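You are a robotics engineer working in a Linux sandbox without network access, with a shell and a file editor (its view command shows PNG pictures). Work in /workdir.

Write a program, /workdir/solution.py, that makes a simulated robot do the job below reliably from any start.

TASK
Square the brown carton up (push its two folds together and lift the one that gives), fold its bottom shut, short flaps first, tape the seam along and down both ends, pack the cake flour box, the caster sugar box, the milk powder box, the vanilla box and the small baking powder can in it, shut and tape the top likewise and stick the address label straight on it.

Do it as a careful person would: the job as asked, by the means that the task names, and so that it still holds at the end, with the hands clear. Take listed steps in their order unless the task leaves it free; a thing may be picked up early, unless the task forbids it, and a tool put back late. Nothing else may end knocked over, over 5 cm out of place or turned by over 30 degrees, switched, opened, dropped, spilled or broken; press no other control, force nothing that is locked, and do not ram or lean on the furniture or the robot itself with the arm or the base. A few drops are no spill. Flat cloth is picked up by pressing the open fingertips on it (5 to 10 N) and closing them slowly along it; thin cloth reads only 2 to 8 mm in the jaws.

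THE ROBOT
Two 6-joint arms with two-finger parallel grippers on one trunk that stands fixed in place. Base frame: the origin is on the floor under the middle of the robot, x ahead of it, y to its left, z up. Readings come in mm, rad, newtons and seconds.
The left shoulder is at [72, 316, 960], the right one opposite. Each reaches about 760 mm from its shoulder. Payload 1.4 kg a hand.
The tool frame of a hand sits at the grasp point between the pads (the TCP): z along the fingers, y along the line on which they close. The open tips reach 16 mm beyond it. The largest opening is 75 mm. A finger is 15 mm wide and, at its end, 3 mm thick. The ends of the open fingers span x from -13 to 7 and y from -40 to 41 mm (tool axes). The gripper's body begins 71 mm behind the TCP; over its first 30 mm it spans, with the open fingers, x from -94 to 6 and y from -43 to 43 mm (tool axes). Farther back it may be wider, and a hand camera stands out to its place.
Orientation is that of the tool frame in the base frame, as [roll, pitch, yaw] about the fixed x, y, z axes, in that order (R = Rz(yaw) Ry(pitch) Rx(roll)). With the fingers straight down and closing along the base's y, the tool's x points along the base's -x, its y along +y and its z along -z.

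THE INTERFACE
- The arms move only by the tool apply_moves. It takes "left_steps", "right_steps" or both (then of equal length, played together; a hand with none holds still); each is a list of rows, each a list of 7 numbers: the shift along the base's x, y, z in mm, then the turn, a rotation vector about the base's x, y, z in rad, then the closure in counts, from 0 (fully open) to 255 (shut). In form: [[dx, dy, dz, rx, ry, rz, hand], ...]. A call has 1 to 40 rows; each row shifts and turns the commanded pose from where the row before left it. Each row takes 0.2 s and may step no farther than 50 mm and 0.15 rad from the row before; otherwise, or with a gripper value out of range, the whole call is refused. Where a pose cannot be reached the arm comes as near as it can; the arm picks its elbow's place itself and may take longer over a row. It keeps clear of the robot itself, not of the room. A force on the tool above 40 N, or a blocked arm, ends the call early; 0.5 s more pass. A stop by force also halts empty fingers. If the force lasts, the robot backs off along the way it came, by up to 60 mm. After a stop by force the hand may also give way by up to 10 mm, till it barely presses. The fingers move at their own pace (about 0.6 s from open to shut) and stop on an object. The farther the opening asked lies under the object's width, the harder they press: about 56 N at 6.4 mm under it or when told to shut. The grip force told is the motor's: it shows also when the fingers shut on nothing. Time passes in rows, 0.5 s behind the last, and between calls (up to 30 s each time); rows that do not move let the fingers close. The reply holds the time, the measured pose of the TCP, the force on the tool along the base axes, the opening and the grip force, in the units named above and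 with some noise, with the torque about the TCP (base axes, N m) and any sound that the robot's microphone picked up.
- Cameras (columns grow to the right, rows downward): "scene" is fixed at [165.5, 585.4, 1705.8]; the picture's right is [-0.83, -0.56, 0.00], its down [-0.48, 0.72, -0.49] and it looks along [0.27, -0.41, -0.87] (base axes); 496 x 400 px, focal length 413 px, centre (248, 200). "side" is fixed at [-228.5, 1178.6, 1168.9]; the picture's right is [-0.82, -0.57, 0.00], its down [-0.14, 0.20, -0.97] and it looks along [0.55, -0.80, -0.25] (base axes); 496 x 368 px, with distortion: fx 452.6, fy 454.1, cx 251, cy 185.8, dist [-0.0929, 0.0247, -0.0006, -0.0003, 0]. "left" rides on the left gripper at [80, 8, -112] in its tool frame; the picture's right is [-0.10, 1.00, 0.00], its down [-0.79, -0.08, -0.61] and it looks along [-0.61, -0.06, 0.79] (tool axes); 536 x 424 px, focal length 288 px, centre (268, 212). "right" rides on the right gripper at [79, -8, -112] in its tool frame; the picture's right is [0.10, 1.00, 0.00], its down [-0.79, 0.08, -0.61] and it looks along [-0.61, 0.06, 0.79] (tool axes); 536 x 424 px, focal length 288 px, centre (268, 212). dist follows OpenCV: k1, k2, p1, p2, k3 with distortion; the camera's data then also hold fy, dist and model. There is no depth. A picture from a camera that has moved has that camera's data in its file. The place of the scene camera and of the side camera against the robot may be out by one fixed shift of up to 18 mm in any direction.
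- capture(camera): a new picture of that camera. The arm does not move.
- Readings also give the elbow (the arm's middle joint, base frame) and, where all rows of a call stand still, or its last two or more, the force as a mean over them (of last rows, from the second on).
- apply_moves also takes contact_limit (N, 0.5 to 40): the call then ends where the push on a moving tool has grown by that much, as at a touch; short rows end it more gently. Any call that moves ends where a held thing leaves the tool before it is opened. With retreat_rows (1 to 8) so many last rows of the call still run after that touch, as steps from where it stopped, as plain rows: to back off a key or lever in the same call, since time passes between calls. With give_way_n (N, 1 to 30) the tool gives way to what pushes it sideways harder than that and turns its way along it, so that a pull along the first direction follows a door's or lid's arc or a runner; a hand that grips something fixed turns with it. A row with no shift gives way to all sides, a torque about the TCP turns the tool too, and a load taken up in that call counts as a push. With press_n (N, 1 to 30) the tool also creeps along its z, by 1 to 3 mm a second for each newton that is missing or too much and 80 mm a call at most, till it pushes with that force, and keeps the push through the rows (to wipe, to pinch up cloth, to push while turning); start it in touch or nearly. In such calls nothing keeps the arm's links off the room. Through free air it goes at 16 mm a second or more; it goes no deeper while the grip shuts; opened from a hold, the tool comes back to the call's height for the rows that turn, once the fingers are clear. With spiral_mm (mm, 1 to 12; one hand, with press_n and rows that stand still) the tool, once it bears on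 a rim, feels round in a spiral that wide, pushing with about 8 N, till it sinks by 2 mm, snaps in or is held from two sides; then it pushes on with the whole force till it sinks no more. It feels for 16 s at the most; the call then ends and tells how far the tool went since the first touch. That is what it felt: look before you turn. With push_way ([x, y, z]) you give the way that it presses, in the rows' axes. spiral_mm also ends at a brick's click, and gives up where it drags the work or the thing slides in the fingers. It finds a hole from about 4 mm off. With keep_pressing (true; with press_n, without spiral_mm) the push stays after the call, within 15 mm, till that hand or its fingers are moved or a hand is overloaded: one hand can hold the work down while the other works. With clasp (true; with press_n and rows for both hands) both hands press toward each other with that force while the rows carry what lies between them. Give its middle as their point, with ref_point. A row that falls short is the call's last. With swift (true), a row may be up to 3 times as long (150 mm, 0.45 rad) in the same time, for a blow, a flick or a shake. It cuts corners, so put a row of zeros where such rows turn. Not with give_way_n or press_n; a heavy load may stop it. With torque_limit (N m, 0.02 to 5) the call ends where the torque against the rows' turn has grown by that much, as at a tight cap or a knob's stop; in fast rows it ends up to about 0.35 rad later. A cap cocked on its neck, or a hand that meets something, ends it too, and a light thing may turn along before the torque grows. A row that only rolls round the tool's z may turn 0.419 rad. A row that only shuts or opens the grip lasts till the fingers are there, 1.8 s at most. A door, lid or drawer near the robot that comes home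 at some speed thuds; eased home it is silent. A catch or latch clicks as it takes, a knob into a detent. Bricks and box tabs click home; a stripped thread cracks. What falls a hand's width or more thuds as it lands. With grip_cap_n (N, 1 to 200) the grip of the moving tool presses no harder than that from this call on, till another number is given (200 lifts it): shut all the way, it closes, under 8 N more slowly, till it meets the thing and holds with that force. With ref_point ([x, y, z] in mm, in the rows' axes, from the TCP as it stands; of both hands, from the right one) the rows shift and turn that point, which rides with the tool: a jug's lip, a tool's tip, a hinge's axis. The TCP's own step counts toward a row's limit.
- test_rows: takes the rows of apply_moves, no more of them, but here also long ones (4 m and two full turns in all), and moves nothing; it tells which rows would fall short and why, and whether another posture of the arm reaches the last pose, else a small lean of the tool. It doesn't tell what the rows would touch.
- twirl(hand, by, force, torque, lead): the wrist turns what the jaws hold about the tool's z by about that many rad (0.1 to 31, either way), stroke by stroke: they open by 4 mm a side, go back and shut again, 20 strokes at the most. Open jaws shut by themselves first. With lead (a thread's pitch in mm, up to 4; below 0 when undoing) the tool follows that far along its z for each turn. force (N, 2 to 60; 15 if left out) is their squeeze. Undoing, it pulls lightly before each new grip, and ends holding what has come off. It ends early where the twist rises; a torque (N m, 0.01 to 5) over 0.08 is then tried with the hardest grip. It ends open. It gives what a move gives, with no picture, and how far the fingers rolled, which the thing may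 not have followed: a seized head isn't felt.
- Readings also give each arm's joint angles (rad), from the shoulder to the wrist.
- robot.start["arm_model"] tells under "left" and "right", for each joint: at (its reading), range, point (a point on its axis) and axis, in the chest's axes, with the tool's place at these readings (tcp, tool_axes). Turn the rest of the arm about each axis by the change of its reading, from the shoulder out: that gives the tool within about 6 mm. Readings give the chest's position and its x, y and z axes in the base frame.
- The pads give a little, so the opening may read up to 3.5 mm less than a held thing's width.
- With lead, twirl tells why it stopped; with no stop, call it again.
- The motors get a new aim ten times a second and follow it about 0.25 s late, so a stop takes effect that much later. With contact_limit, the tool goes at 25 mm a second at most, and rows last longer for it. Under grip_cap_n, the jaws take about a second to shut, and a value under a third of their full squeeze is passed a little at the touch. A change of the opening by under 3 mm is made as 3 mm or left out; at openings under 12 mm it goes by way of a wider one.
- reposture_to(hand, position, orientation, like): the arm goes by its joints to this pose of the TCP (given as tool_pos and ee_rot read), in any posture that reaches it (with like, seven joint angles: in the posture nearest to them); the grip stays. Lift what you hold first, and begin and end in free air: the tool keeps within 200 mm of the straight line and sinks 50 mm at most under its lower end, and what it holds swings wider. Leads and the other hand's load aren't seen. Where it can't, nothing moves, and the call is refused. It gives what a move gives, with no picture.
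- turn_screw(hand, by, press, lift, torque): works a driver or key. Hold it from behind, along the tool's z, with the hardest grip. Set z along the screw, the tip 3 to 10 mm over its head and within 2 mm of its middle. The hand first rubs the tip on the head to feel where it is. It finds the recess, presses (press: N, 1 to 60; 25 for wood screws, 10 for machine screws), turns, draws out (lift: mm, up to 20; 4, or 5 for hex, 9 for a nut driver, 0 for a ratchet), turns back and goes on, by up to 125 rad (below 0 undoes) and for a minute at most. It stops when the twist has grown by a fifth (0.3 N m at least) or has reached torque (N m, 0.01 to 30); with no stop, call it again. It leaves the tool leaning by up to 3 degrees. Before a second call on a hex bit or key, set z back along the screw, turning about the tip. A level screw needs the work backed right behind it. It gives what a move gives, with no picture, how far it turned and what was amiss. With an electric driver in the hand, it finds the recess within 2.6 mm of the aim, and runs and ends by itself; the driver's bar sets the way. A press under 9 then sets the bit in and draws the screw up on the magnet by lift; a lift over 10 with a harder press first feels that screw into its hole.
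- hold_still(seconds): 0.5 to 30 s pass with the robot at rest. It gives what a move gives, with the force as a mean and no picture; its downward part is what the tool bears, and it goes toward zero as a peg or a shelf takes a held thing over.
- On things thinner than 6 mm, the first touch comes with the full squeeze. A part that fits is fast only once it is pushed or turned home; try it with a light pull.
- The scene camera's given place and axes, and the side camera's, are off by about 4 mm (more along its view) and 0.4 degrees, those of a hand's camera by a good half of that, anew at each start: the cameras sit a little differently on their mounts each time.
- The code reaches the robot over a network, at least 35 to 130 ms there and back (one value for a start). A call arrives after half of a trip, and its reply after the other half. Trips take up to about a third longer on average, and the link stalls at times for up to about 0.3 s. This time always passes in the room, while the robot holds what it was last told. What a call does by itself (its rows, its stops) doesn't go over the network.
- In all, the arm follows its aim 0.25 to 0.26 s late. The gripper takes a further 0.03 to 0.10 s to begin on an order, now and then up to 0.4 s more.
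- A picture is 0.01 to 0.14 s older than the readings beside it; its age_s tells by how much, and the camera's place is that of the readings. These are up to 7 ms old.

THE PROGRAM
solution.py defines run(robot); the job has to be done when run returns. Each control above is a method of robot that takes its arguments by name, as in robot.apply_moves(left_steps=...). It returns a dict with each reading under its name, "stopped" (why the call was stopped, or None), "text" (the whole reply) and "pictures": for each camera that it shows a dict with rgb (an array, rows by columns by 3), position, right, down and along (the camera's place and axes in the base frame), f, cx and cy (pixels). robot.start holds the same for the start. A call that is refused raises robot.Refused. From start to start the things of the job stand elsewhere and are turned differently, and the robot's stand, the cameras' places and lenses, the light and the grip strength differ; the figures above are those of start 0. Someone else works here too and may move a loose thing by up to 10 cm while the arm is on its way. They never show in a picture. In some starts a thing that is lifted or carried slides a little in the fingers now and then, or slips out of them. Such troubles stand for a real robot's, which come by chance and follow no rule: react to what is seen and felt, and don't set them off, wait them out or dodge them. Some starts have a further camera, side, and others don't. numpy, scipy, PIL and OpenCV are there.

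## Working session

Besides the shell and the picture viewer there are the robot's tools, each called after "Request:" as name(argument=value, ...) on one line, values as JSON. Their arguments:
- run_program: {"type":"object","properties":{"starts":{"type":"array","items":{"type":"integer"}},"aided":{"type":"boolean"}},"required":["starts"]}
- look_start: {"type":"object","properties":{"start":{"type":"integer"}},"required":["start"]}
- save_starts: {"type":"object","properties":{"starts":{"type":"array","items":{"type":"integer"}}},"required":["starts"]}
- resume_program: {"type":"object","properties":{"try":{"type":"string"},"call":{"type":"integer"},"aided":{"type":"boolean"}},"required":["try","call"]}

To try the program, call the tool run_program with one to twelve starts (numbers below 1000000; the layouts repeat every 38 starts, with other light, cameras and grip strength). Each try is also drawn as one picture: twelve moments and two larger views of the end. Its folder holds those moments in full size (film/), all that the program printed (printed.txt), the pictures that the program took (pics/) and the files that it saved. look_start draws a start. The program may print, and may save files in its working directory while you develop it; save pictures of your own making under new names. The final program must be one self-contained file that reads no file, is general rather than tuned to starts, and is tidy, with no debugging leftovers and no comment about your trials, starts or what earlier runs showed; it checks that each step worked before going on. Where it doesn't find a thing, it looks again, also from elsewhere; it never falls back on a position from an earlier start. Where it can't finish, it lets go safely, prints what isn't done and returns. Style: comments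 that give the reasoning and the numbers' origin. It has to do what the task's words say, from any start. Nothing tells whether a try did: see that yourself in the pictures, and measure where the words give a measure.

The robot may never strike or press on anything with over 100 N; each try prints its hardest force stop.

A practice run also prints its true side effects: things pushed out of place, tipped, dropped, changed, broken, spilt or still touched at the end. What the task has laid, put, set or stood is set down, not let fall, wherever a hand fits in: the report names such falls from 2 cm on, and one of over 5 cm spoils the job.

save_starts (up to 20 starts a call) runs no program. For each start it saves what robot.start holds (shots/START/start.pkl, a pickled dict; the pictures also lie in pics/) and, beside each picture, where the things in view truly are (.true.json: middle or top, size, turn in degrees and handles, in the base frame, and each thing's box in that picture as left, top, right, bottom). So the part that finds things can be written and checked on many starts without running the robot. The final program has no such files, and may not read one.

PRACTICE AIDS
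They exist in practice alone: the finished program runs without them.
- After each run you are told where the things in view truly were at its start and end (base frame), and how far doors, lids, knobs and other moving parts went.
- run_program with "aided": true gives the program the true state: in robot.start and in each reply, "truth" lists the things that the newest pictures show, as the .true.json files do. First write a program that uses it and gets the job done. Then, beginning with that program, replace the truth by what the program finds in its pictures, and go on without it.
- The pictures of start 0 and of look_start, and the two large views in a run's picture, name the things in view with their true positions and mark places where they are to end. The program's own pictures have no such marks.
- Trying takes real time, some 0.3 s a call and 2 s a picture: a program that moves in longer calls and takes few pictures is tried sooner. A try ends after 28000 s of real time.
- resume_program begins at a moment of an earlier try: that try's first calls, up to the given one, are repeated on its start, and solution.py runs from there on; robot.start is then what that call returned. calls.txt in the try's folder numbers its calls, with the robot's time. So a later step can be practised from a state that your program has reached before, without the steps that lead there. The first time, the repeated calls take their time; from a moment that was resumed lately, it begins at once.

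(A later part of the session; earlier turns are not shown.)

Request:
run_program(starts=[298,299,300,301,302,303,304,305,306,307,308,309])

```text
start 298: the program ran to its end; ended at 1799 s after 917 calls; force stops 0; side effects: none; picture: runs/118_start298/film.png
truly, at the start (base frame, mm): brown carton middle [476.0, 78.0, 742.0], turned -76.0 degrees; cake flour box middle [406.0, 356.0, 764.0], turned 85.0 degrees; brown carton inside top [433.0, 67.0, 818.0], turned -76.0 degrees; caster sugar box middle [491.0, 349.0, 761.0], turned 85.0 degrees; milk powder box middle [564.0, 298.0, 759.0], turned 85.0 degrees; vanilla box middle [632.0, 297.0, 758.0], turned 85.0 degrees; small baking powder can middle [606.0, 398.0, 764.0], turned 85.0 degrees; address label middle [399.0, -419.0, 823.0], turned -95.0 degrees; brown carton back bottom flap middle [427.0, -89.0, 751.0], turned to 0.0 degrees (shut 90.0, open 0.0); brown carton front bottom flap middle [390.0, 56.0, 742.0], turned to 0.0 degrees (shut 90.0, open 0.0); brown carton left bottom flap middle [386.0, 91.0, 748.0], turned to 0.0 degrees (shut 90.0, open 0.0); brown carton right bottom flap middle [439.0, -122.0, 744.0], turned to -0.0 degrees (shut 90.0, open 0.0); brown carton back wall middle [513.0, -67.0, 751.0], turned to 178.0 degrees (shut 90.0, open 0.0); brown carton left wall middle [468.0, 112.0, 748.0], turned to 2.0 degrees (shut 90.0, open 0.0); brown carton right wall middle [522.0, -102.0, 744.0], turned to 2.0 degrees (shut 90.0, open 0.0); red tape gun middle [501.0, -280.0, 777.0], turned -5.0 degrees
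truly, at the end (base frame, mm): brown carton middle [543.0, -22.0, 792.0], turned -96.0 degrees; cake flour box middle [428.0, -56.0, 768.0], turned -95.0 degrees; brown carton inside top [467.0, -13.0, 748.0], turned -96.0 degrees; caster sugar box middle [497.0, -64.0, 765.0], turned -95.0 degrees; milk powder box middle [506.0, 24.0, 762.0], turned -95.0 degrees; vanilla box middle [435.0, 55.0, 761.0], turned 85.0 degrees; small baking powder can middle [433.0, -24.0, 805.0], turned -108.0 degrees; address label middle [501.0, -20.0, 845.0], turned -6.0 degrees; label feeder middle [425.0, -421.0, 785.0], turned -95.0 degrees; tape board middle [491.0, -355.0, 744.0], turned -95.0 degrees; red tape gun middle [498.0, -283.0, 777.0], turned -5.0 degrees; white goods tray middle [516.0, 347.0, 746.0], turned 85.0 degrees; brown carton right wall middle [455.0, -126.0, 792.0], turned to 89.0 degrees (shut 90.0, open 0.0); brown carton right top flap middle [459.0, -88.0, 839.0], turned to 89.9 degrees (shut 90.0, open 0.0)
truly, parts that move: brown carton back bottom flap turns from 90 (shut) to 0 (open) degrees: 0 at the start, -5.3 to 90.3 on the way, 90 at the end; brown carton front bottom flap turns from 90 (shut) to 0 (open) degrees: 0 at the start, -0.6 to 90.3 on the way, 90 at the end; brown carton left bottom flap turns from 90 (shut) to 0 (open) degrees: 0 at the start, 0 to 142 on the way, 89.7 at the end; brown carton right bottom flap turns from 90 (shut) to 0 (open) degrees: -0 at the start, -0 to 147.6 on the way, 89.7 at the end; brown carton back wall turns from 90 (shut) to 0 (open) degrees: 178 at the start, 45 to 178 on the way, 91 at the end; brown carton left wall turns from 90 (shut) to 0 (open) degrees: 2 at the start, 2 to 135 on the way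, 89 at the end; brown carton right wall turns from 90 (shut) to 0 (open) degrees: 2 at the start, 2 to 135 on the way, 89 at the end; brown carton left top flap turns from 90 (shut) to 0 (open) degrees: 0 at the start, -63.6 to 128.7 on the way, 89.9 at the end
While trying to pack the milk powder box: stopped in row 5 (left hand): the held thing left the tool; the commanded pose is now the measured one.
While trying to pack the milk powder box: the milk powder box is not where it was.
While trying to pack the milk powder box: the milk powder box is not where it was.
While trying to pack the baking powder can: the baking powder can is not where it was.
While trying to pack the baking powder can: the baking powder can is not where it was.

start 299: the program ran to its end; ended at 1796 s after 854 calls; force stops 0; side effects: none; picture: runs/118_start299/film.png
truly, at the start (base frame, mm): brown carton middle [411.0, 212.0, 742.0], turned -104.0 degrees; cake flour box middle [364.0, 406.0, 764.0], turned 176.0 degrees; brown carton inside top [367.0, 223.0, 818.0], turned -104.0 degrees; caster sugar box middle [370.0, 491.0, 761.0], turned 176.0 degrees; milk powder box middle [421.0, 565.0, 759.0], turned 176.0 degrees; vanilla box middle [420.0, 633.0, 758.0], turned 176.0 degrees; small baking powder can middle [320.0, 605.0, 764.0], turned 176.0 degrees; address label middle [380.0, -373.0, 823.0], turned -80.0 degrees; brown carton back bottom flap middle [288.0, 88.0, 751.0], turned to 0.0 degrees (shut 90.0, open 0.0); brown carton back wall middle [375.0, 67.0, 751.0], turned to 178.0 degrees (shut 90.0, open 0.0); brown carton back top flap middle [461.0, 45.0, 751.0], turned to 0.0 degrees (shut 90.0, open 0.0); brown carton left bottom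 flap middle [337.0, 267.0, 748.0], turned to 0.0 degrees (shut 90.0, open 0.0); brown carton front bottom flap middle [324.0, 233.0, 742.0], turned to 0.0 degrees (shut 90.0, open 0.0); brown carton left wall middle [419.0, 246.0, 748.0], turned to 2.0 degrees (shut 90.0, open 0.0); white goods tray middle [372.0, 516.0, 746.0], turned 176.0 degrees; red tape gun middle [441.0, -212.0, 777.0], turned 10.0 degrees
truly, at the end (base frame, mm): brown carton middle [488.0, 79.0, 792.0], turned -90.0 degrees; cake flour box middle [376.0, 34.0, 768.0], turned -89.0 degrees; brown carton inside top [411.0, 79.0, 748.0], turned -90.0 degrees; caster sugar box middle [444.0, 34.0, 765.0], turned -89.0 degrees; milk powder box middle [448.0, 123.0, 762.0], turned -88.0 degrees; vanilla box middle [371.0, 139.0, 761.0], turned -89.0 degrees; small baking powder can middle [376.0, 64.0, 805.0], turned -36.0 degrees; address label middle [453.0, 78.0, 845.0], turned 1.0 degrees; label feeder middle [406.0, -369.0, 785.0], turned -80.0 degrees; white goods tray middle [372.0, 516.0, 746.0], turned 176.0 degrees; tape board middle [451.0, -287.0, 744.0], turned -80.0 degrees; brown carton left wall middle [410.0, 190.0, 792.0], turned to 89.2 degrees (shut 90.0, open 0.0); red tape gun middle [440.0, -213.0, 777.0], turned 10.0 degrees; brown carton left top flap middle [411.0, 152.0, 839.0], turned to 90.0 degrees (shut 90.0, open 0.0); brown carton left bottom flap middle [411.0, 152.0, 745.0], turned to 89.7 degrees (shut 90.0, open 0.0); brown carton back top flap middle [372.0, 77.0, 843.0], turned to 90.3 degrees (shut 90.0, open 0.0)
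truly, parts that move: brown carton back bottom flap turns from 90 (shut) to 0 (open) degrees: 0 at the start, -19.2 to 90.4 on the way, 90 at the end; brown carton back wall turns from 90 (shut) to 0 (open) degrees: 178 at the start, 45 to 178 on the way, 90.8 at the end; brown carton back top flap turns from 90 (shut) to 0 (open) degrees: 0 at the start, -17.7 to 90.3 on the way, 90.3 at the end; brown carton left bottom flap turns from 90 (shut) to 0 (open) degrees: 0 at the start, 0 to 142.3 on the way, 89.7 at the end; brown carton front bottom flap turns from 90 (shut) to 0 (open) degrees: 0 at the start, -1.5 to 90.4 on the way, 90 at the end; brown carton left wall turns from 90 (shut) to 0 (open) degrees: 2 at the start, 2 to 135 on the way, 89.2 at the end; brown carton left top flap turns from 90 (shut) to 0 (open) degrees: 0 at the start, -59.5 to 133.8 on the way, 90 at the end; brown carton right bottom flap turns from 90 (shut) to 0 (open) degrees: -0 at the start, -0 to 150.2 on the way, 89.9 at the end
While trying to turn the carton round: the carton is not where it was.

start 300: the program ran to its end; ended at 1714 s after 829 calls; force stops 0; side effects: none; picture: runs/118_start300/film.png
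truly, at the start (base frame, mm): brown carton middle [547.0, 174.0, 742.0], turned -101.0 degrees; cake flour box middle [485.0, 607.0, 764.0], turned -9.0 degrees; brown carton inside top [503.0, 183.0, 818.0], turned -101.0 degrees; caster sugar box middle [472.0, 523.0, 761.0], turned -9.0 degrees; milk powder box middle [416.0, 454.0, 759.0], turned -9.0 degrees; vanilla box middle [410.0, 386.0, 758.0], turned -9.0 degrees; small baking powder can middle [512.0, 406.0, 764.0], turned -9.0 degrees; address label middle [442.0, -359.0, 823.0], turned -88.0 degrees; brown carton back bottom flap middle [430.0, 44.0, 751.0], turned to 0.0 degrees (shut 90.0, open 0.0); brown carton right bottom flap middle [427.0, 9.0, 744.0], turned to -0.0 degrees (shut 90.0, open 0.0); brown carton back wall middle [518.0, 27.0, 751.0], turned to 178.0 degrees (shut 90.0, open 0.0); brown carton front bottom flap middle [460.0, 191.0, 742.0], turned to 0.0 degrees (shut 90.0, open 0.0); brown carton left bottom flap middle [470.0, 225.0, 748.0], turned to 0.0 degrees (shut 90.0, open 0.0); white goods tray middle [468.0, 499.0, 746.0], turned -9.0 degrees; brown carton back top flap middle [605.0, 10.0, 751.0], turned to 0.0 degrees (shut 90.0, open 0.0); red tape gun middle [526.0, -209.0, 777.0], turned 2.0 degrees
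truly, at the end (base frame, mm): brown carton middle [548.0, 42.0, 792.0], turned -98.0 degrees; cake flour box middle [434.0, 7.0, 767.0], turned 82.0 degrees; brown carton inside top [472.0, 53.0, 748.0], turned -98.0 degrees; caster sugar box middle [503.0, -3.0, 765.0], turned 80.0 degrees; milk powder box middle [512.0, 91.0, 762.0], turned 80.0 degrees; vanilla box middle [443.0, 115.0, 761.0], turned 79.0 degrees; small baking powder can middle [440.0, 39.0, 807.0], turned 150.0 degrees; address label middle [512.0, 47.0, 845.0], turned -8.0 degrees; label feeder middle [468.0, -358.0, 785.0], turned -88.0 degrees; white goods tray middle [468.0, 499.0, 746.0], turned -9.0 degrees; tape board middle [525.0, -284.0, 744.0], turned -88.0 degrees; brown carton left wall middle [488.0, 163.0, 792.0], turned to 89.8 degrees (shut 90.0, open 0.0); brown carton left top flap middle [483.0, 126.0, 839.0], turned to 90.0 degrees (shut 90.0, open 0.0); red tape gun middle [524.0, -208.0, 777.0], turned 2.0 degrees; brown carton left bottom flap middle [483.0, 126.0, 745.0], turned to 89.7 degrees (shut 90.0, open 0.0); brown carton back top flap middle [434.0, 58.0, 843.0], turned to 90.2 degrees (shut 90.0, open 0.0)
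truly, parts that move: brown carton back bottom flap turns from 90 (shut) to 0 (open) degrees: 0 at the start, -1.6 to 90.3 on the way, 90 at the end; brown carton right bottom flap turns from 90 (shut) to 0 (open) degrees: -0 at the start, -0 to 148.5 on the way, 89.7 at the end; brown carton back wall turns from 90 (shut) to 0 (open) degrees: 178 at the start, 45 to 178 on the way, 90.2 at the end; brown carton front bottom flap turns from 90 (shut) to 0 (open) degrees: 0 at the start, 0 to 90.3 on the way, 90 at the end; brown carton left bottom flap turns from 90 (shut) to 0 (open) degrees: 0 at the start, 0 to 143.8 on the way, 89.7 at the end; brown carton back top flap turns from 90 (shut) to 0 (open) degrees: 0 at the start, -20.7 to 90.3 on the way, 90.2 at the end; brown carton left wall turns from 90 (shut) to 0 (open) degrees: 2 at the start, 2 to 135 on the way, 89.8 at the end; brown carton left top flap turns from 90 (shut) to 0 (open) degrees: 0 at the start, -53.3 to 125.6 on the way, 90 at the end
While trying to press the label down: the carton is not where it was.

start 301: the program ran to its end; ended at 1693 s after 836 calls; force stops 0; side effects: none; picture: runs/118_start301/film.png
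truly, at the start (base frame, mm): brown carton middle [437.0, 12.0, 742.0], turned -89.0 degrees; cake flour box middle [389.0, 282.0, 764.0], turned -177.0 degrees; brown carton inside top [392.0, 11.0, 818.0], turned -89.0 degrees; caster sugar box middle [384.0, 367.0, 761.0], turned -177.0 degrees; milk powder box middle [424.0, 447.0, 759.0], turned -177.0 degrees; vanilla box middle [415.0, 514.0, 758.0], turned -177.0 degrees; small baking powder can middle [319.0, 474.0, 764.0], turned -177.0 degrees; address label middle [370.0, -504.0, 823.0], turned -81.0 degrees; label feeder middle [396.0, -500.0, 785.0], turned -81.0 degrees; red tape gun middle [434.0, -344.0, 777.0], turned 9.0 degrees; tape board middle [443.0, -419.0, 744.0], turned -81.0 degrees; white goods tray middle [382.0, 392.0, 746.0], turned -177.0 degrees; brown carton left bottom flap middle [351.0, 46.0, 748.0], turned to 0.0 degrees (shut 90.0, open 0.0); brown carton right bottom flap middle [354.0, -174.0, 744.0], turned to -0.0 degrees (shut 90.0, open 0.0); brown carton left wall middle [436.0, 47.0, 748.0], turned to 2.0 degrees (shut 90.0, open 0.0); brown carton front bottom flap middle [348.0, 11.0, 742.0], turned to 0.0 degrees (shut 90.0, open 0.0)
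truly, at the end (base frame, mm): brown carton middle [481.0, 29.0, 792.0], turned -93.0 degrees; cake flour box middle [366.0, -18.0, 767.0], turned -94.0 degrees; brown carton inside top [405.0, 33.0, 748.0], turned -93.0 degrees; caster sugar box middle [435.0, -22.0, 765.0], turned -95.0 degrees; milk powder box middle [439.0, 70.0, 762.0], turned -95.0 degrees; vanilla box middle [369.0, 85.0, 761.0], turned -95.0 degrees; small baking powder can middle [373.0, 10.0, 807.0], turned -32.0 degrees; address label middle [441.0, 32.0, 845.0], turned -3.0 degrees; label feeder middle [396.0, -500.0, 785.0], turned -81.0 degrees; white goods tray middle [382.0, 395.0, 746.0], turned -177.0 degrees; tape board middle [443.0, -419.0, 744.0], turned -81.0 degrees; red tape gun middle [434.0, -338.0, 777.0], turned 9.0 degrees; brown carton left wall middle [410.0, 144.0, 792.0], turned to 89.6 degrees (shut 90.0, open 0.0); checked tea towel middle [657.0, 525.0, 762.0], its own corners [[574.0, 596.0, 745.0], [574.0, 464.0, 745.0], [729.0, 456.0, 780.0], [699.0, 596.0, 746.0]], 21% lying open; brown carton left top flap middle [409.0, 106.0, 839.0], turned to 89.9 degrees (shut 90.0, open 0.0); small blue tray middle [655.0, 525.0, 760.0], turned -90.0 degrees
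truly, parts that move: brown carton left bottom flap turns from 90 (shut) to 0 (open) degrees: 0 at the start, 0 to 144.1 on the way, 89.7 at the end; brown carton right bottom flap turns from 90 (shut) to 0 (open) degrees: -0 at the start, -0 to 149.5 on the way, 89.7 at the end; brown carton left wall turns from 90 (shut) to 0 (open) degrees: 2 at the start, 2 to 135 on the way, 89.6 at the end; brown carton front bottom flap turns from 90 (shut) to 0 (open) degrees: 0 at the start, -4.7 to 90.3 on the way, 90 at the end; brown carton back bottom flap turns from 90 (shut) to 0 (open) degrees: 0 at the start, -5.1 to 90.3 on the way, 90 at the end; brown carton right wall turns from 90 (shut) to 0 (open) degrees: 2 at the start, 2 to 135 on the way, 89.6 at the end; brown carton back wall turns from 90 (shut) to 0 (open) degrees: 178 at the start, 45 to 178 on the way, 90.4 at the end; brown carton back top flap turns from 90 (shut) to 0 (open) degrees: 0 at the start, -18.7 to 90.3 on the way, 90.2 at the end
While trying to square the carton up: the carton sprang back out of square.
While trying to square the carton up: the hands have no room for the next step.
While trying to square the carton up: the hands have no room for the next step.
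While trying to square the carton up: the hands have no room for the next step.
While trying to square the carton up: the hands have no room for the next step.
While trying to square the carton up: the hands have no room for the next step.
While trying to square the carton up: the hands have no room for the next step.
While trying to pack the cake flour box: the cake flour box is not where it was.

start 302: the program ran to its end; ended at 1731 s after 833 calls; force stops 0; side effects: none; picture: runs/118_start302/film.png
truly, at the start (base frame, mm): brown carton middle [423.0, 95.0, 742.0], turned -88.0 degrees; cake flour box middle [457.0, 333.0, 764.0], turned -170.0 degrees; brown carton inside top [379.0, 94.0, 818.0], turned -88.0 degrees; caster sugar box middle [442.0, 417.0, 761.0], turned -170.0 degrees; milk powder box middle [472.0, 500.0, 759.0], turned -170.0 degrees; vanilla box middle [455.0, 566.0, 758.0], turned -170.0 degrees; small baking powder can middle [365.0, 514.0, 764.0], turned -170.0 degrees; address label middle [393.0, -417.0, 823.0], turned -88.0 degrees; label feeder middle [419.0, -416.0, 785.0], turned -88.0 degrees; tape board middle [476.0, -343.0, 744.0], turned -88.0 degrees; red tape gun middle [477.0, -268.0, 777.0], turned 2.0 degrees; brown carton right bottom flap middle [343.0, -92.0, 744.0], turned to -0.0 degrees (shut 90.0, open 0.0); brown carton right wall middle [428.0, -90.0, 744.0], turned to 2.0 degrees (shut 90.0, open 0.0); brown carton back bottom flap middle [338.0, -57.0, 751.0], turned to 0.0 degrees (shut 90.0, open 0.0); white goods tray middle [437.0, 441.0, 746.0], turned -170.0 degrees; brown carton back wall middle [427.0, -55.0, 751.0], turned to 178.0 degrees (shut 90.0, open 0.0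)
truly, at the end (base frame, mm): brown carton middle [493.0, 75.0, 792.0], turned -91.0 degrees; cake flour box middle [386.0, 30.0, 767.0], turned -92.0 degrees; brown carton inside top [416.0, 77.0, 748.0], turned -91.0 degrees; caster sugar box middle [445.0, 37.0, 764.0], turned -92.0 degrees; milk powder box middle [452.0, 119.0, 762.0], turned -90.0 degrees; vanilla box middle [377.0, 133.0, 761.0], turned -92.0 degrees; small baking powder can middle [380.0, 57.0, 807.0], turned -22.0 degrees; address label middle [457.0, 74.0, 845.0], turned -1.0 degrees; label feeder middle [419.0, -417.0, 785.0], turned -88.0 degrees; white goods tray middle [437.0, 441.0, 746.0], turned -170.0 degrees; tape board middle [476.0, -343.0, 744.0], turned -88.0 degrees; red tape gun middle [482.0, -262.0, 777.0], turned 1.0 degrees; brown carton left wall middle [418.0, 188.0, 792.0], turned to 89.3 degrees (shut 90.0, open 0.0); brown carton left top flap middle [418.0, 150.0, 839.0], turned to 90.0 degrees (shut 90.0, open 0.0); brown carton left bottom flap middle [418.0, 150.0, 745.0], turned to 89.7 degrees (shut 90.0, open 0.0); brown carton back top flap middle [377.0, 76.0, 843.0], turned to 90.2 degrees (shut 90.0, open 0.0)
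truly, parts that move: brown carton right bottom flap turns from 90 (shut) to 0 (open) degrees: -0 at the start, -0 to 148 on the way, 89.7 at the end; brown carton right wall turns from 90 (shut) to 0 (open) degrees: 2 at the start, 2 to 135 on the way, 89.3 at the end; brown carton back bottom flap turns from 90 (shut) to 0 (open) degrees: 0 at the start, -10.4 to 90.3 on the way, 90 at the end; brown carton back wall turns from 90 (shut) to 0 (open) degrees: 178 at the start, 45 to 178 on the way, 90.7 at the end; brown carton left bottom flap turns from 90 (shut) to 0 (open) degrees: 0 at the start, 0 to 143.7 on the way, 89.7 at the end; brown carton left wall turns from 90 (shut) to 0 (open) degrees: 2 at the start, 2 to 135 on the way, 89.3 at the end; brown carton left top flap turns from 90 (shut) to 0 (open) degrees: 0 at the start, -64.6 to 124.9 on the way, 90 at the end; brown carton front bottom flap turns from 90 (shut) to 0 (open) degrees: 0 at the start, -1 to 90.3 on the way, 90 at the end
While trying to press the label down: the carton is not where it was.

start 303: the program ran to its end; ended at 1752 s after 873 calls; force stops 0; side effects: none; picture: runs/118_start303/film.png
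truly, at the start (base frame, mm): brown carton middle [530.0, 136.0, 742.0], turned -87.0 degrees; cake flour box middle [492.0, 353.0, 764.0], turned -174.0 degrees; brown carton inside top [485.0, 133.0, 818.0], turned -87.0 degrees; caster sugar box middle [484.0, 438.0, 761.0], turned -174.0 degrees; milk powder box middle [521.0, 519.0, 759.0], turned -174.0 degrees; vanilla box middle [510.0, 586.0, 758.0], turned -174.0 degrees; small baking powder can middle [415.0, 542.0, 764.0], turned -174.0 degrees; address label middle [470.0, -385.0, 823.0], turned -86.0 degrees; label feeder middle [496.0, -383.0, 785.0], turned -86.0 degrees; tape board middle [549.0, -307.0, 744.0], turned -86.0 degrees; red tape gun middle [547.0, -231.0, 777.0], turned 4.0 degrees; brown carton right bottom flap middle [455.0, -54.0, 744.0], turned to -0.0 degrees (shut 90.0, open 0.0); brown carton back bottom flap middle [449.0, -19.0, 751.0], turned to 0.0 degrees (shut 90.0, open 0.0); white goods tray middle [482.0, 463.0, 746.0], turned -174.0 degrees
truly, at the end (base frame, mm): brown carton middle [571.0, 29.0, 792.0], turned -102.0 degrees; cake flour box middle [457.0, 8.0, 767.0], turned -103.0 degrees; brown carton inside top [496.0, 44.0, 748.0], turned -102.0 degrees; caster sugar box middle [524.0, -9.0, 765.0], turned -104.0 degrees; milk powder box middle [538.0, 76.0, 762.0], turned -103.0 degrees; vanilla box middle [466.0, 112.0, 761.0], turned -104.0 degrees; small baking powder can middle [461.0, 38.0, 805.0], turned 126.0 degrees; address label middle [535.0, 36.0, 845.0], turned -12.0 degrees; label feeder middle [496.0, -383.0, 785.0], turned -86.0 degrees; white goods tray middle [482.0, 463.0, 746.0], turned -174.0 degrees; tape board middle [549.0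, -307.0, 744.0], turned -86.0 degrees; red tape gun middle [543.0, -230.0, 777.0], turned 4.0 degrees; brown carton left wall middle [519.0, 153.0, 792.0], turned to 89.3 degrees (shut 90.0, open 0.0); brown carton left top flap middle [511.0, 116.0, 839.0], turned to 90.0 degrees (shut 90.0, open 0.0)
truly, parts that move: brown carton right bottom flap turns from 90 (shut) to 0 (open) degrees: -0 at the start, -0 to 147.4 on the way, 89.7 at the end; brown carton back bottom flap turns from 90 (shut) to 0 (open) degrees: 0 at the start, -4.8 to 90.3 on the way, 90 at the end; brown carton left bottom flap turns from 90 (shut) to 0 (open) degrees: 0 at the start, 0 to 139.9 on the way, 89.7 at the end; brown carton front bottom flap turns from 90 (shut) to 0 (open) degrees: 0 at the start, -0.9 to 90.3 on the way, 90 at the end; brown carton left wall turns from 90 (shut) to 0 (open) degrees: 2 at the start, 2 to 135 on the way, 89.3 at the end; brown carton left top flap turns from 90 (shut) to 0 (open) degrees: 0 at the start, -67.1 to 128.1 on the way, 90 at the end; brown carton right wall turns from 90 (shut) to 0 (open) degrees: 2 at the start, 2 to 135 on the way, 89.3 at the end; brown carton back wall turns from 90 (shut) to 0 (open) degrees: 178 at the start, 45 to 178 on the way, 90.7 at the end
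While trying to pack the milk powder box: the milk powder box is not where it was.
While trying to fold a long flap: the carton is not where it was.
While trying to tape the seam's other half: the tape gun is not where it was.

start 304: the program ran to its end; ended at 1990 s after 958 calls; force stops 0; side effects: none; picture: runs/118_start304/film.png
truly, at the start (base frame, mm): brown carton middle [504.0, 95.0, 742.0], turned -100.0 degrees; cake flour box middle [463.0, 543.0, 764.0], turned 18.0 degrees; brown carton inside top [460.0, 103.0, 818.0], turned -100.0 degrees; caster sugar box middle [489.0, 463.0, 761.0], turned 18.0 degrees; milk powder box middle [470.0, 376.0, 759.0], turned 18.0 degrees; vanilla box middle [496.0, 313.0, 758.0], turned 18.0 degrees; small baking powder can middle [579.0, 376.0, 764.0], turned 18.0 degrees; address label middle [480.0, -429.0, 823.0], turned -81.0 degrees; label feeder middle [506.0, -425.0, 785.0], turned -81.0 degrees; tape board middle [553.0, -344.0, 744.0], turned -81.0 degrees; red tape gun middle [544.0, -269.0, 777.0], turned 9.0 degrees; brown carton right bottom flap middle [388.0, -72.0, 744.0], turned to -0.0 degrees (shut 90.0, open 0.0); white goods tray middle [497.0, 439.0, 746.0], turned 18.0 degrees; brown carton right wall middle [471.0, -87.0, 744.0], turned to 2.0 degrees (shut 90.0, open 0.0); brown carton back bottom flap middle [390.0, -37.0, 751.0], turned to 0.0 degrees (shut 90.0, open 0.0); brown carton back wall middle [478.0, -53.0, 751.0], turned to 178.0 degrees (shut 90.0, open 0.0)
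truly, at the end (base frame, mm): brown carton middle [559.0, 31.0, 792.0], turned -102.0 degrees; cake flour box middle [441.0, 16.0, 767.0], turned 74.0 degrees; brown carton inside top [484.0, 47.0, 748.0], turned -102.0 degrees; caster sugar box middle [509.0, -8.0, 765.0], turned 77.0 degrees; milk powder box middle [536.0, 70.0, 762.0], turned 78.0 degrees; vanilla box middle [456.0, 111.0, 761.0], turned 77.0 degrees; small baking powder can middle [453.0, 43.0, 805.0], turned -168.0 degrees; address label middle [514.0, 36.0, 845.0], turned -13.0 degrees; label feeder middle [506.0, -425.0, 785.0], turned -81.0 degrees; white goods tray middle [497.0, 439.0, 746.0], turned 18.0 degrees; tape board middle [553.0, -344.0, 744.0], turned -81.0 degrees; red tape gun middle [539.0, -271.0, 777.0], turned 9.0 degrees; brown carton left wall middle [508.0, 156.0, 792.0], turned to 89.2 degrees (shut 90.0, open 0.0); brown carton left top flap middle [500.0, 118.0, 839.0], turned to 89.9 degrees (shut 90.0, open 0.0)
truly, parts that move: brown carton right bottom flap turns from 90 (shut) to 0 (open) degrees: -0 at the start, -0 to 147.1 on the way, 89.7 at the end; brown carton right wall turns from 90 (shut) to 0 (open) degrees: 2 at the start, 2 to 135 on the way, 89.2 at the end; brown carton back bottom flap turns from 90 (shut) to 0 (open) degrees: 0 at the start, -9.6 to 90.3 on the way, 90 at the end; brown carton back wall turns from 90 (shut) to 0 (open) degrees: 178 at the start, 45 to 178 on the way, 90.8 at the end; brown carton left bottom flap turns from 90 (shut) to 0 (open) degrees: 0 at the start, 0 to 145.2 on the way, 89.7 at the end; brown carton front bottom flap turns from 90 (shut) to 0 (open) degrees: 0 at the start, -0.1 to 90.3 on the way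, 90 at the end; brown carton left wall turns from 90 (shut) to 0 (open) degrees: 2 at the start, 2 to 135 on the way, 89.2 at the end; brown carton left top flap turns from 90 (shut) to 0 (open) degrees: 0 at the start, -67.1 to 126.9 on the way, 89.9 at the end
While trying to fold a long flap: the carton is not where it was.
While trying to pack the cake flour box: the cake flour box is not where it was.
While trying to bend a short flap: the hands have no room for the next step.
While trying to bend a short flap: the hands have no room for the next step.

start 305: the program ran to its end; ended at 1658 s after 819 calls; force stops 0; side effects: none; picture: runs/118_start305/film.png
truly, at the start (base frame, mm): brown carton middle [369.0, 136.0, 742.0], turned -78.0 degrees; cake flour box middle [316.0, 605.0, 764.0], turned 9.0 degrees; brown carton inside top [326.0, 127.0, 818.0], turned -78.0 degrees; caster sugar box middle [329.0, 521.0, 761.0], turned 9.0 degrees; milk powder box middle [296.0, 438.0, 759.0], turned 9.0 degrees; vanilla box middle [312.0, 371.0, 758.0], turned 9.0 degrees; small baking powder can middle [403.0, 421.0, 764.0], turned 9.0 degrees; address label middle [306.0, -392.0, 823.0], turned -92.0 degrees; label feeder middle [332.0, -393.0, 785.0], turned -92.0 degrees; tape board middle [393.0, -322.0, 744.0], turned -92.0 degrees; red tape gun middle [399.0, -247.0, 777.0], turned -2.0 degrees; brown carton left bottom flap middle [279.0, 152.0, 748.0], turned to 0.0 degrees (shut 90.0, open 0.0); brown carton left wall middle [362.0, 170.0, 748.0], turned to 2.0 degrees (shut 90.0, open 0.0); brown carton left top flap middle [445.0, 188.0, 748.0], turned to 0.0 degrees (shut 90.0, open 0.0); brown carton front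 bottom flap middle [282.0, 117.0, 742.0], turned to 0.0 degrees (shut 90.0, open 0.0); white goods tray middle [333.0, 496.0, 746.0], turned 9.0 degrees
truly, at the end (base frame, mm): brown carton middle [447.0, 135.0, 792.0], turned -94.0 degrees; cake flour box middle [331.0, 98.0, 767.0], turned 85.0 degrees; brown carton inside top [371.0, 141.0, 748.0], turned -94.0 degrees; caster sugar box middle [401.0, 91.0, 765.0], turned 85.0 degrees; milk powder box middle [412.0, 189.0, 762.0], turned 89.0 degrees; vanilla box middle [343.0, 213.0, 761.0], turned 84.0 degrees; small baking powder can middle [334.0, 122.0, 807.0], turned 171.0 degrees; address label middle [410.0, 136.0, 845.0], turned -4.0 degrees; label feeder middle [332.0, -393.0, 785.0], turned -92.0 degrees; white goods tray middle [333.0, 496.0, 746.0], turned 9.0 degrees; tape board middle [393.0, -322.0, 744.0], turned -92.0 degrees; brown carton left wall middle [379.0, 252.0, 792.0], turned to 89.3 degrees (shut 90.0, open 0.0); brown carton left top flap middle [377.0, 214.0, 839.0], turned to 89.9 degrees (shut 90.0, open 0.0); red tape gun middle [395.0, -250.0, 777.0], turned -1.0 degrees; brown carton left bottom flap middle [377.0, 214.0, 745.0], turned to 89.7 degrees (shut 90.0, open 0.0); brown carton back top flap middle [332.0, 143.0, 843.0], turned to 90.2 degrees (shut 90.0, open 0.0)
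truly, parts that move: brown carton left bottom flap turns from 90 (shut) to 0 (open) degrees: 0 at the start, 0 to 142.5 on the way, 89.7 at the end; brown carton left wall turns from 90 (shut) to 0 (open) degrees: 2 at the start, 2 to 135 on the way, 89.3 at the end; brown carton left top flap turns from 90 (shut) to 0 (open) degrees: 0 at the start, -63.5 to 130.1 on the way, 89.9 at the end; brown carton front bottom flap turns from 90 (shut) to 0 (open) degrees: 0 at the start, -1.3 to 90.4 on the way, 90 at the end; brown carton front top flap turns from 90 (shut) to 0 (open) degrees: 0 at the start, -23.2 to 90.3 on the way, 90.2 at the end; brown carton right bottom flap turns from 90 (shut) to 0 (open) degrees: -0 at the start, -0 to 149.4 on the way, 89.7 at the end; brown carton back bottom flap turns from 90 (shut) to 0 (open) degrees: 0 at the start, -18.6 to 90 on the way, 90 at the end; brown carton right wall turns from 90 (shut) to 0 (open) degrees: 2 at the start, 2 to 135 on the way, 89.3 at the end

start 306: the program ran to its end; ended at 1050 s after 529 calls; force stops 0; side effects: none; picture: runs/118_start306/film.png
truly, at the start (base frame, mm): brown carton middle [401.0, -24.0, 742.0], turned -81.0 degrees; cake flour box middle [505.0, 275.0, 764.0], turned -90.0 degrees; brown carton inside top [357.0, -31.0, 818.0], turned -81.0 degrees; caster sugar box middle [420.0, 275.0, 761.0], turned -90.0 degrees; milk powder box middle [343.0, 320.0, 759.0], turned -90.0 degrees; vanilla box middle [275.0, 315.0, 758.0], turned -90.0 degrees; small baking powder can middle [310.0, 217.0, 764.0], turned -90.0 degrees; address label middle [344.0, -559.0, 823.0], turned -80.0 degrees; brown carton left bottom flap middle [311.0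, -2.0, 748.0], turned to 0.0 degrees (shut 90.0, open 0.0); brown carton front bottom flap middle [313.0, -38.0, 742.0], turned to 0.0 degrees (shut 90.0, open 0.0); white goods tray middle [395.0, 275.0, 746.0], turned -90.0 degrees; brown carton left wall middle [395.0, 11.0, 748.0], turned to 2.0 degrees (shut 90.0, open 0.0); brown carton back bottom flap middle [336.0, -186.0, 751.0], turned to 0.0 degrees (shut 90.0, open 0.0); brown carton right bottom flap middle [345.0, -220.0, 744.0], turned to -0.0 degrees (shut 90.0, open 0.0); brown carton back wall middle [424.0, -172.0, 751.0], turned to 178.0 degrees (shut 90.0, open 0.0); brown carton right wall middle [429.0, -207.0, 744.0], turned to 2.0 degrees (shut 90.0, open 0.0)
truly, at the end (base frame, mm): brown carton middle [340.0, -90.0, 792.0], turned 127.0 degrees; cake flour box middle [400.0, 14.0, 767.0], turned -58.0 degrees; brown carton inside top [401.0, -44.0, 748.0], turned 127.0 degrees; caster sugar box middle [346.0, -28.0, 765.0], turned -53.0 degrees; milk powder box middle [405.0, -99.0, 762.0], turned -53.0 degrees; vanilla box middle [275.0, 315.0, 758.0], turned -90.0 degrees; small baking powder can middle [310.0, 217.0, 764.0], turned -90.0 degrees; address label middle [344.0, -559.0, 823.0], turned -80.0 degrees; label feeder middle [369.0, -555.0, 785.0], turned -80.0 degrees; tape board middle [415.0, -474.0, 744.0], turned -80.0 degrees; red tape gun middle [519.0, -415.0, 777.0], turned -81.0 degrees; white goods tray middle [395.0, 275.0, 746.0], turned -90.0 degrees; checked tea towel middle [607.0, 475.0, 762.0], its own corners [[524.0, 546.0, 745.0], [524.0, 414.0, 745.0], [679.0, 406.0, 780.0], [649.0, 546.0, 746.0]], 21% lying open; small blue tray middle [605.0, 475.0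, 760.0], turned -90.0 degrees; brown carton left top flap middle [478.0, -145.0, 873.0], turned to -29.0 degrees (shut 90.0, open 0.0); brown carton front top flap middle [334.0, -94.0, 881.0], turned to -10.5 degrees (shut 90.0, open 0.0)
truly, parts that move: brown carton left bottom flap turns from 90 (shut) to 0 (open) degrees: 0 at the start, 0 to 143.3 on the way, 89.9 at the end; brown carton front bottom flap turns from 90 (shut) to 0 (open) degrees: 0 at the start, -0.3 to 90.3 on the way, 90.1 at the end; brown carton left wall turns from 90 (shut) to 0 (open) degrees: 2 at the start, 2 to 135 on the way, 87.6 at the end; brown carton back bottom flap turns from 90 (shut) to 0 (open) degrees: 0 at the start, -11.5 to 90.3 on the way, 90.2 at the end; brown carton right bottom flap turns from 90 (shut) to 0 (open) degrees: -0 at the start, -0 to 149.7 on the way, 89.9 at the end; brown carton back wall turns from 90 (shut) to 0 (open) degrees: 178 at the start, 45 to 178 on the way, 92.4 at the end; brown carton right wall turns from 90 (shut) to 0 (open) degrees: 2 at the start, 2 to 135 on the way, 87.6 at the end; brown carton right top flap turns from 90 (shut) to 0 (open) degrees: -0 at the start, -68 to -0 on the way, -38 at the end
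While trying to pack the milk powder box: a move fell short.
While trying to pack the milk powder box: the milk powder box is not to be seen.
While trying to pack the milk powder box: the milk powder box is not to be seen.
While trying to pack the milk powder box: the milk powder box is not to be seen.
While trying to pack the milk powder box: the milk powder box is not to be seen.
While trying to pack the milk powder box: the milk powder box is not to be seen.
While trying to pack the milk powder box: the milk powder box is not to be seen.
Stopped: could not pack the milk powder box. Not done: packing, folding the top shut, taping the top, sticking the label on, putting the tape gun back.

start 307: the program ran to its end; ended at 1565 s after 785 calls; force stops 0; side effects: none; picture: runs/118_start307/film.png
truly, at the start (base frame, mm): brown carton middle [447.0, 52.0, 742.0], turned -87.0 degrees; cake flour box middle [408.0, 355.0, 764.0], turned 166.0 degrees; brown carton inside top [403.0, 50.0, 818.0], turned -87.0 degrees; caster sugar box middle [429.0, 438.0, 761.0], turned 166.0 degrees; milk powder box middle [492.0, 501.0, 759.0], turned 166.0 degrees; vanilla box middle [504.0, 568.0, 758.0], turned 166.0 degrees; small baking powder can middle [400.0, 559.0, 764.0], turned 166.0 degrees; address label middle [433.0, -430.0, 823.0], turned -87.0 degrees; label feeder middle [459.0, -429.0, 785.0], turned -87.0 degrees; tape board middle [514.0, -354.0, 744.0], turned -87.0 degrees; red tape gun middle [513.0, -278.0, 777.0], turned 3.0 degrees; brown carton right bottom flap middle [373.0, -137.0, 744.0], turned to -0.0 degrees (shut 90.0, open 0.0); white goods tray middle [435.0, 462.0, 746.0], turned 166.0 degrees; brown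 carton back bottom flap middle [367.0, -102.0, 751.0], turned to 0.0 degrees (shut 90.0, open 0.0); brown carton right wall middle [458.0, -133.0, 744.0], turned to 2.0 degrees (shut 90.0, open 0.0); brown carton back wall middle [456.0, -97.0, 751.0], turned to 178.0 degrees (shut 90.0, open 0.0)
truly, at the end (base frame, mm): brown carton middle [518.0, 68.0, 792.0], turned -98.0 degrees; cake flour box middle [402.0, 37.0, 767.0], turned -98.0 degrees; brown carton inside top [442.0, 79.0, 748.0], turned -98.0 degrees; caster sugar box middle [470.0, 22.0, 765.0], turned -98.0 degrees; milk powder box middle [480.0, 108.0, 762.0], turned -97.0 degrees; vanilla box middle [409.0, 140.0, 761.0], turned -100.0 degrees; small baking powder can middle [408.0, 61.0, 807.0], turned -55.0 degrees; address label middle [477.0, 73.0, 845.0], turned -8.0 degrees; label feeder middle [459.0, -429.0, 785.0], turned -87.0 degrees; white goods tray middle [435.0, 462.0, 746.0], turned 166.0 degrees; tape board middle [514.0, -354.0, 744.0], turned -87.0 degrees; red tape gun middle [512.0, -272.0, 777.0], turned 4.0 degrees; brown carton left wall middle [457.0, 189.0, 792.0], turned to 89.8 degrees (shut 90.0, open 0.0); brown carton left top flap middle [452.0, 151.0, 839.0], turned to 89.9 degrees (shut 90.0, open 0.0); brown carton left bottom flap middle [452.0, 151.0, 745.0], turned to 89.7 degrees (shut 90.0, open 0.0); brown carton back top flap middle [403.0, 84.0, 843.0], turned to 90.2 degrees (shut 90.0, open 0.0)
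truly, parts that move: brown carton right bottom flap turns from 90 (shut) to 0 (open) degrees: -0 at the start, -0 to 148.3 on the way, 89.7 at the end; brown carton back bottom flap turns from 90 (shut) to 0 (open) degrees: 0 at the start, -3 to 90.3 on the way, 90 at the end; brown carton right wall turns from 90 (shut) to 0 (open) degrees: 2 at the start, 2 to 135 on the way, 89.8 at the end; brown carton back wall turns from 90 (shut) to 0 (open) degrees: 178 at the start, 45 to 178 on the way, 90.2 at the end; brown carton left bottom flap turns from 90 (shut) to 0 (open) degrees: 0 at the start, 0 to 146.8 on the way, 89.7 at the end; brown carton left wall turns from 90 (shut) to 0 (open) degrees: 2 at the start, 2 to 135 on the way, 89.8 at the end; brown carton front bottom flap turns from 90 (shut) to 0 (open) degrees: 0 at the start, -0.2 to 90.4 on the way, 90 at the end; brown carton left top flap turns from 90 (shut) to 0 (open) degrees: 0 at the start, -58.7 to 125.3 on the way, 89.9 at the end

start 308: the program ran to its end; ended at 1719 s after 835 calls; force stops 0; side effects: none; picture: runs/118_start308/film.png
truly, at the start (base frame, mm): brown carton middle [515.0, 36.0, 742.0], turned -120.0 degrees; cake flour box middle [607.0, 319.0, 764.0], turned -90.0 degrees; brown carton inside top [477.0, 58.0, 818.0], turned -120.0 degrees; caster sugar box middle [522.0, 318.0, 761.0], turned -90.0 degrees; milk powder box middle [444.0, 363.0, 759.0], turned -90.0 degrees; vanilla box middle [376.0, 357.0, 758.0], turned -90.0 degrees; small baking powder can middle [412.0, 259.0, 764.0], turned -90.0 degrees; address label middle [410.0, -506.0, 823.0], turned -90.0 degrees; brown carton back bottom flap middle [363.0, -49.0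, 751.0], turned to 0.0 degrees (shut 90.0, open 0.0); brown carton right bottom flap middle [349.0, -82.0, 744.0], turned to -0.0 degrees (shut 90.0, open 0.0); brown carton back wall middle [440.0, -94.0, 751.0], turned to 178.0 degrees (shut 90.0, open 0.0); brown carton front bottom flap middle [439.0, 80.0, 742.0], turned to 0.0 degrees (shut 90.0, open 0.0); brown carton back top flap middle [517.0, -138.0, 751.0], turned to 0.0 degrees (shut 90.0, open 0.0); brown carton left bottom flap middle [460.0, 109.0, 748.0], turned to 0.0 degrees (shut 90.0, open 0.0); brown carton left wall middle [533.0, 66.0, 748.0], turned to 2.0 degrees (shut 90.0, open 0.0); white goods tray middle [497.0, 318.0, 746.0], turned -90.0 degrees
truly, at the end (base frame, mm): brown carton middle [558.0, -58.0, 792.0], turned -105.0 degrees; cake flour box middle [436.0, -68.0, 767.0], turned -107.0 degrees; brown carton inside top [484.0, -39.0, 748.0], turned -105.0 degrees; caster sugar box middle [498.0, -96.0, 765.0], turned 75.0 degrees; milk powder box middle [527.0, 0.0, 762.0], turned 75.0 degrees; vanilla box middle [462.0, 25.0, 761.0], turned 75.0 degrees; small baking powder can middle [449.0, -41.0, 805.0], turned 104.0 degrees; address label middle [520.0, -51.0, 845.0], turned -15.0 degrees; label feeder middle [436.0, -506.0, 785.0], turned -90.0 degrees; tape board middle [495.0, -435.0, 744.0], turned -90.0 degrees; red tape gun middle [491.0, -356.0, 777.0], turned 1.0 degrees; white goods tray middle [497.0, 318.0, 746.0], turned -90.0 degrees; brown carton right wall middle [455.0, -148.0, 792.0], turned to 89.1 degrees (shut 90.0, open 0.0); brown carton right top flap middle [464.0, -111.0, 839.0], turned to 89.9 degrees (shut 90.0, open 0.0); checked tea towel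 middle [707.0, 524.0, 762.0], its own corners [[624.0, 596.0, 745.0], [624.0, 463.0, 745.0], [780.0, 456.0, 780.0], [750.0, 596.0, 746.0]], 21% lying open; small blue tray middle [705.0, 525.0, 760.0], turned -90.0 degrees
truly, parts that move: brown carton back bottom flap turns from 90 (shut) to 0 (open) degrees: 0 at the start, -2.4 to 90.3 on the way, 90 at the end; brown carton right bottom flap turns from 90 (shut) to 0 (open) degrees: -0 at the start, -0 to 145.1 on the way, 89.7 at the end; brown carton back wall turns from 90 (shut) to 0 (open) degrees: 178 at the start, 45 to 178 on the way, 90.9 at the end; brown carton front bottom flap turns from 90 (shut) to 0 (open) degrees: 0 at the start, -0.8 to 90.3 on the way, 90 at the end; brown carton back top flap turns from 90 (shut) to 0 (open) degrees: 0 at the start, -20 to 90.3 on the way, 90.3 at the end; brown carton left bottom flap turns from 90 (shut) to 0 (open) degrees: 0 at the start, 0 to 139.8 on the way, 89.7 at the end; brown carton left wall turns from 90 (shut) to 0 (open) degrees: 2 at the start, 2 to 135 on the way, 89.1 at the end; brown carton right top flap turns from 90 (shut) to 0 (open) degrees: -0 at the start, -68.6 to 122.5 on the way, 89.9 at the end
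While trying to fold a long flap: the carton is not where it was.
While trying to turn the carton round: the carton is not where it was.

start 309: the program ran to its end; ended at 1630 s after 826 calls; force stops 0; side effects: none; picture: runs/118_start309/film.png
truly, at the start (base frame, mm): brown carton middle [459.0, 129.0, 742.0], turned -97.0 degrees; cake flour box middle [605.0, 425.0, 764.0], turned -90.0 degrees; brown carton inside top [415.0, 135.0, 818.0], turned -97.0 degrees; caster sugar box middle [520.0, 425.0, 761.0], turned -90.0 degrees; milk powder box middle [443.0, 470.0, 759.0], turned -90.0 degrees; vanilla box middle [375.0, 465.0, 758.0], turned -90.0 degrees; small baking powder can middle [410.0, 367.0, 764.0], turned -90.0 degrees; address label middle [391.0, -378.0, 823.0], turned -90.0 degrees; label feeder middle [417.0, -377.0, 785.0], turned -90.0 degrees; tape board middle [475.0, -305.0, 744.0], turned -90.0 degrees; white goods tray middle [495.0, 425.0, 746.0], turned -90.0 degrees; red tape gun middle [478.0, -230.0, 777.0], turned 0.0 degrees; brown carton left bottom flap middle [379.0, 175.0, 748.0], turned to 0.0 degrees (shut 90.0, open 0.0); brown carton front bottom flap middle [371.0, 140.0, 742.0], turned to 0.0 degrees (shut 90.0, open 0.0); brown carton left wall middle [464.0, 164.0, 748.0], turned to 2.0 degrees (shut 90.0, open 0.0); brown carton right bottom flap middle [352.0, -44.0, 744.0], turned to -0.0 degrees (shut 90.0, open 0.0)
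truly, at the end (base frame, mm): brown carton middle [547.0, 36.0, 792.0], turned -101.0 degrees; cake flour box middle [431.0, 18.0, 767.0], turned 76.0 degrees; brown carton inside top [471.0, 51.0, 748.0], turned -101.0 degrees; caster sugar box middle [499.0, -3.0, 765.0], turned 77.0 degrees; milk powder box middle [512.0, 89.0, 762.0], turned -101.0 degrees; vanilla box middle [445.0, 117.0, 761.0], turned -103.0 degrees; small baking powder can middle [435.0, 50.0, 805.0], turned 88.0 degrees; address label middle [508.0, 43.0, 845.0], turned -10.0 degrees; label feeder middle [417.0, -378.0, 785.0], turned -90.0 degrees; white goods tray middle [495.0, 425.0, 746.0], turned -90.0 degrees; tape board middle [475.0, -305.0, 744.0], turned -90.0 degrees; red tape gun middle [475.0, -227.0, 777.0], turned 0.0 degrees; brown carton left wall middle [492.0, 160.0, 792.0], turned to 89.2 degrees (shut 90.0, open 0.0); brown carton left top flap middle [485.0, 122.0, 839.0], turned to 90.0 degrees (shut 90.0, open 0.0); brown carton back top flap middle [433.0, 56.0, 843.0], turned to 90.2 degrees (shut 90.0, open 0.0); brown carton left bottom flap middle [485.0, 122.0, 745.0], turned to 89.7 degrees (shut 90.0, open 0.0)
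truly, parts that move: brown carton left bottom flap turns from 90 (shut) to 0 (open) degrees: 0 at the start, 0 to 142.9 on the way, 89.7 at the end; brown carton front bottom flap turns from 90 (shut) to 0 (open) degrees: 0 at the start, -0.8 to 90.3 on the way, 90 at the end; brown carton left wall turns from 90 (shut) to 0 (open) degrees: 2 at the start, 2 to 135 on the way, 89.2 at the end; brown carton right bottom flap turns from 90 (shut) to 0 (open) degrees: -0 at the start, -0 to 144.8 on the way, 89.9 at the end; brown carton left top flap turns from 90 (shut) to 0 (open) degrees: 0 at the start, -59.1 to 127.8 on the way, 90 at the end; brown carton right wall turns from 90 (shut) to 0 (open) degrees: 2 at the start, 2 to 135 on the way, 89.2 at the end; brown carton back bottom flap turns from 90 (shut) to 0 (open) degrees: 0 at the start, -16.8 to 90.3 on the way, 90 at the end; brown carton back wall turns from 90 (shut) to 0 (open) degrees: 178 at the start, 45 to 178 on the way, 90.8 at the end
While trying to turn the carton round: the carton is not where it was.
```

Request:
save_starts(starts=[298,301,304,306])

```text
shots/298: start.pkl, pics/000_scene.true.json, pics/000_right.true.json, pics/000_left.true.json, pics/000_side.true.json
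shots/301: start.pkl, pics/000_scene.true.json, pics/000_right.true.json, pics/000_left.true.json, pics/000_side.true.json
shots/304: start.pkl, pics/000_scene.true.json, pics/000_right.true.json, pics/000_left.true.json, pics/000_side.true.json
shots/306: start.pkl, pics/000_scene.true.json, pics/000_right.true.json, pics/000_left.true.json, pics/000_side.true.json
```

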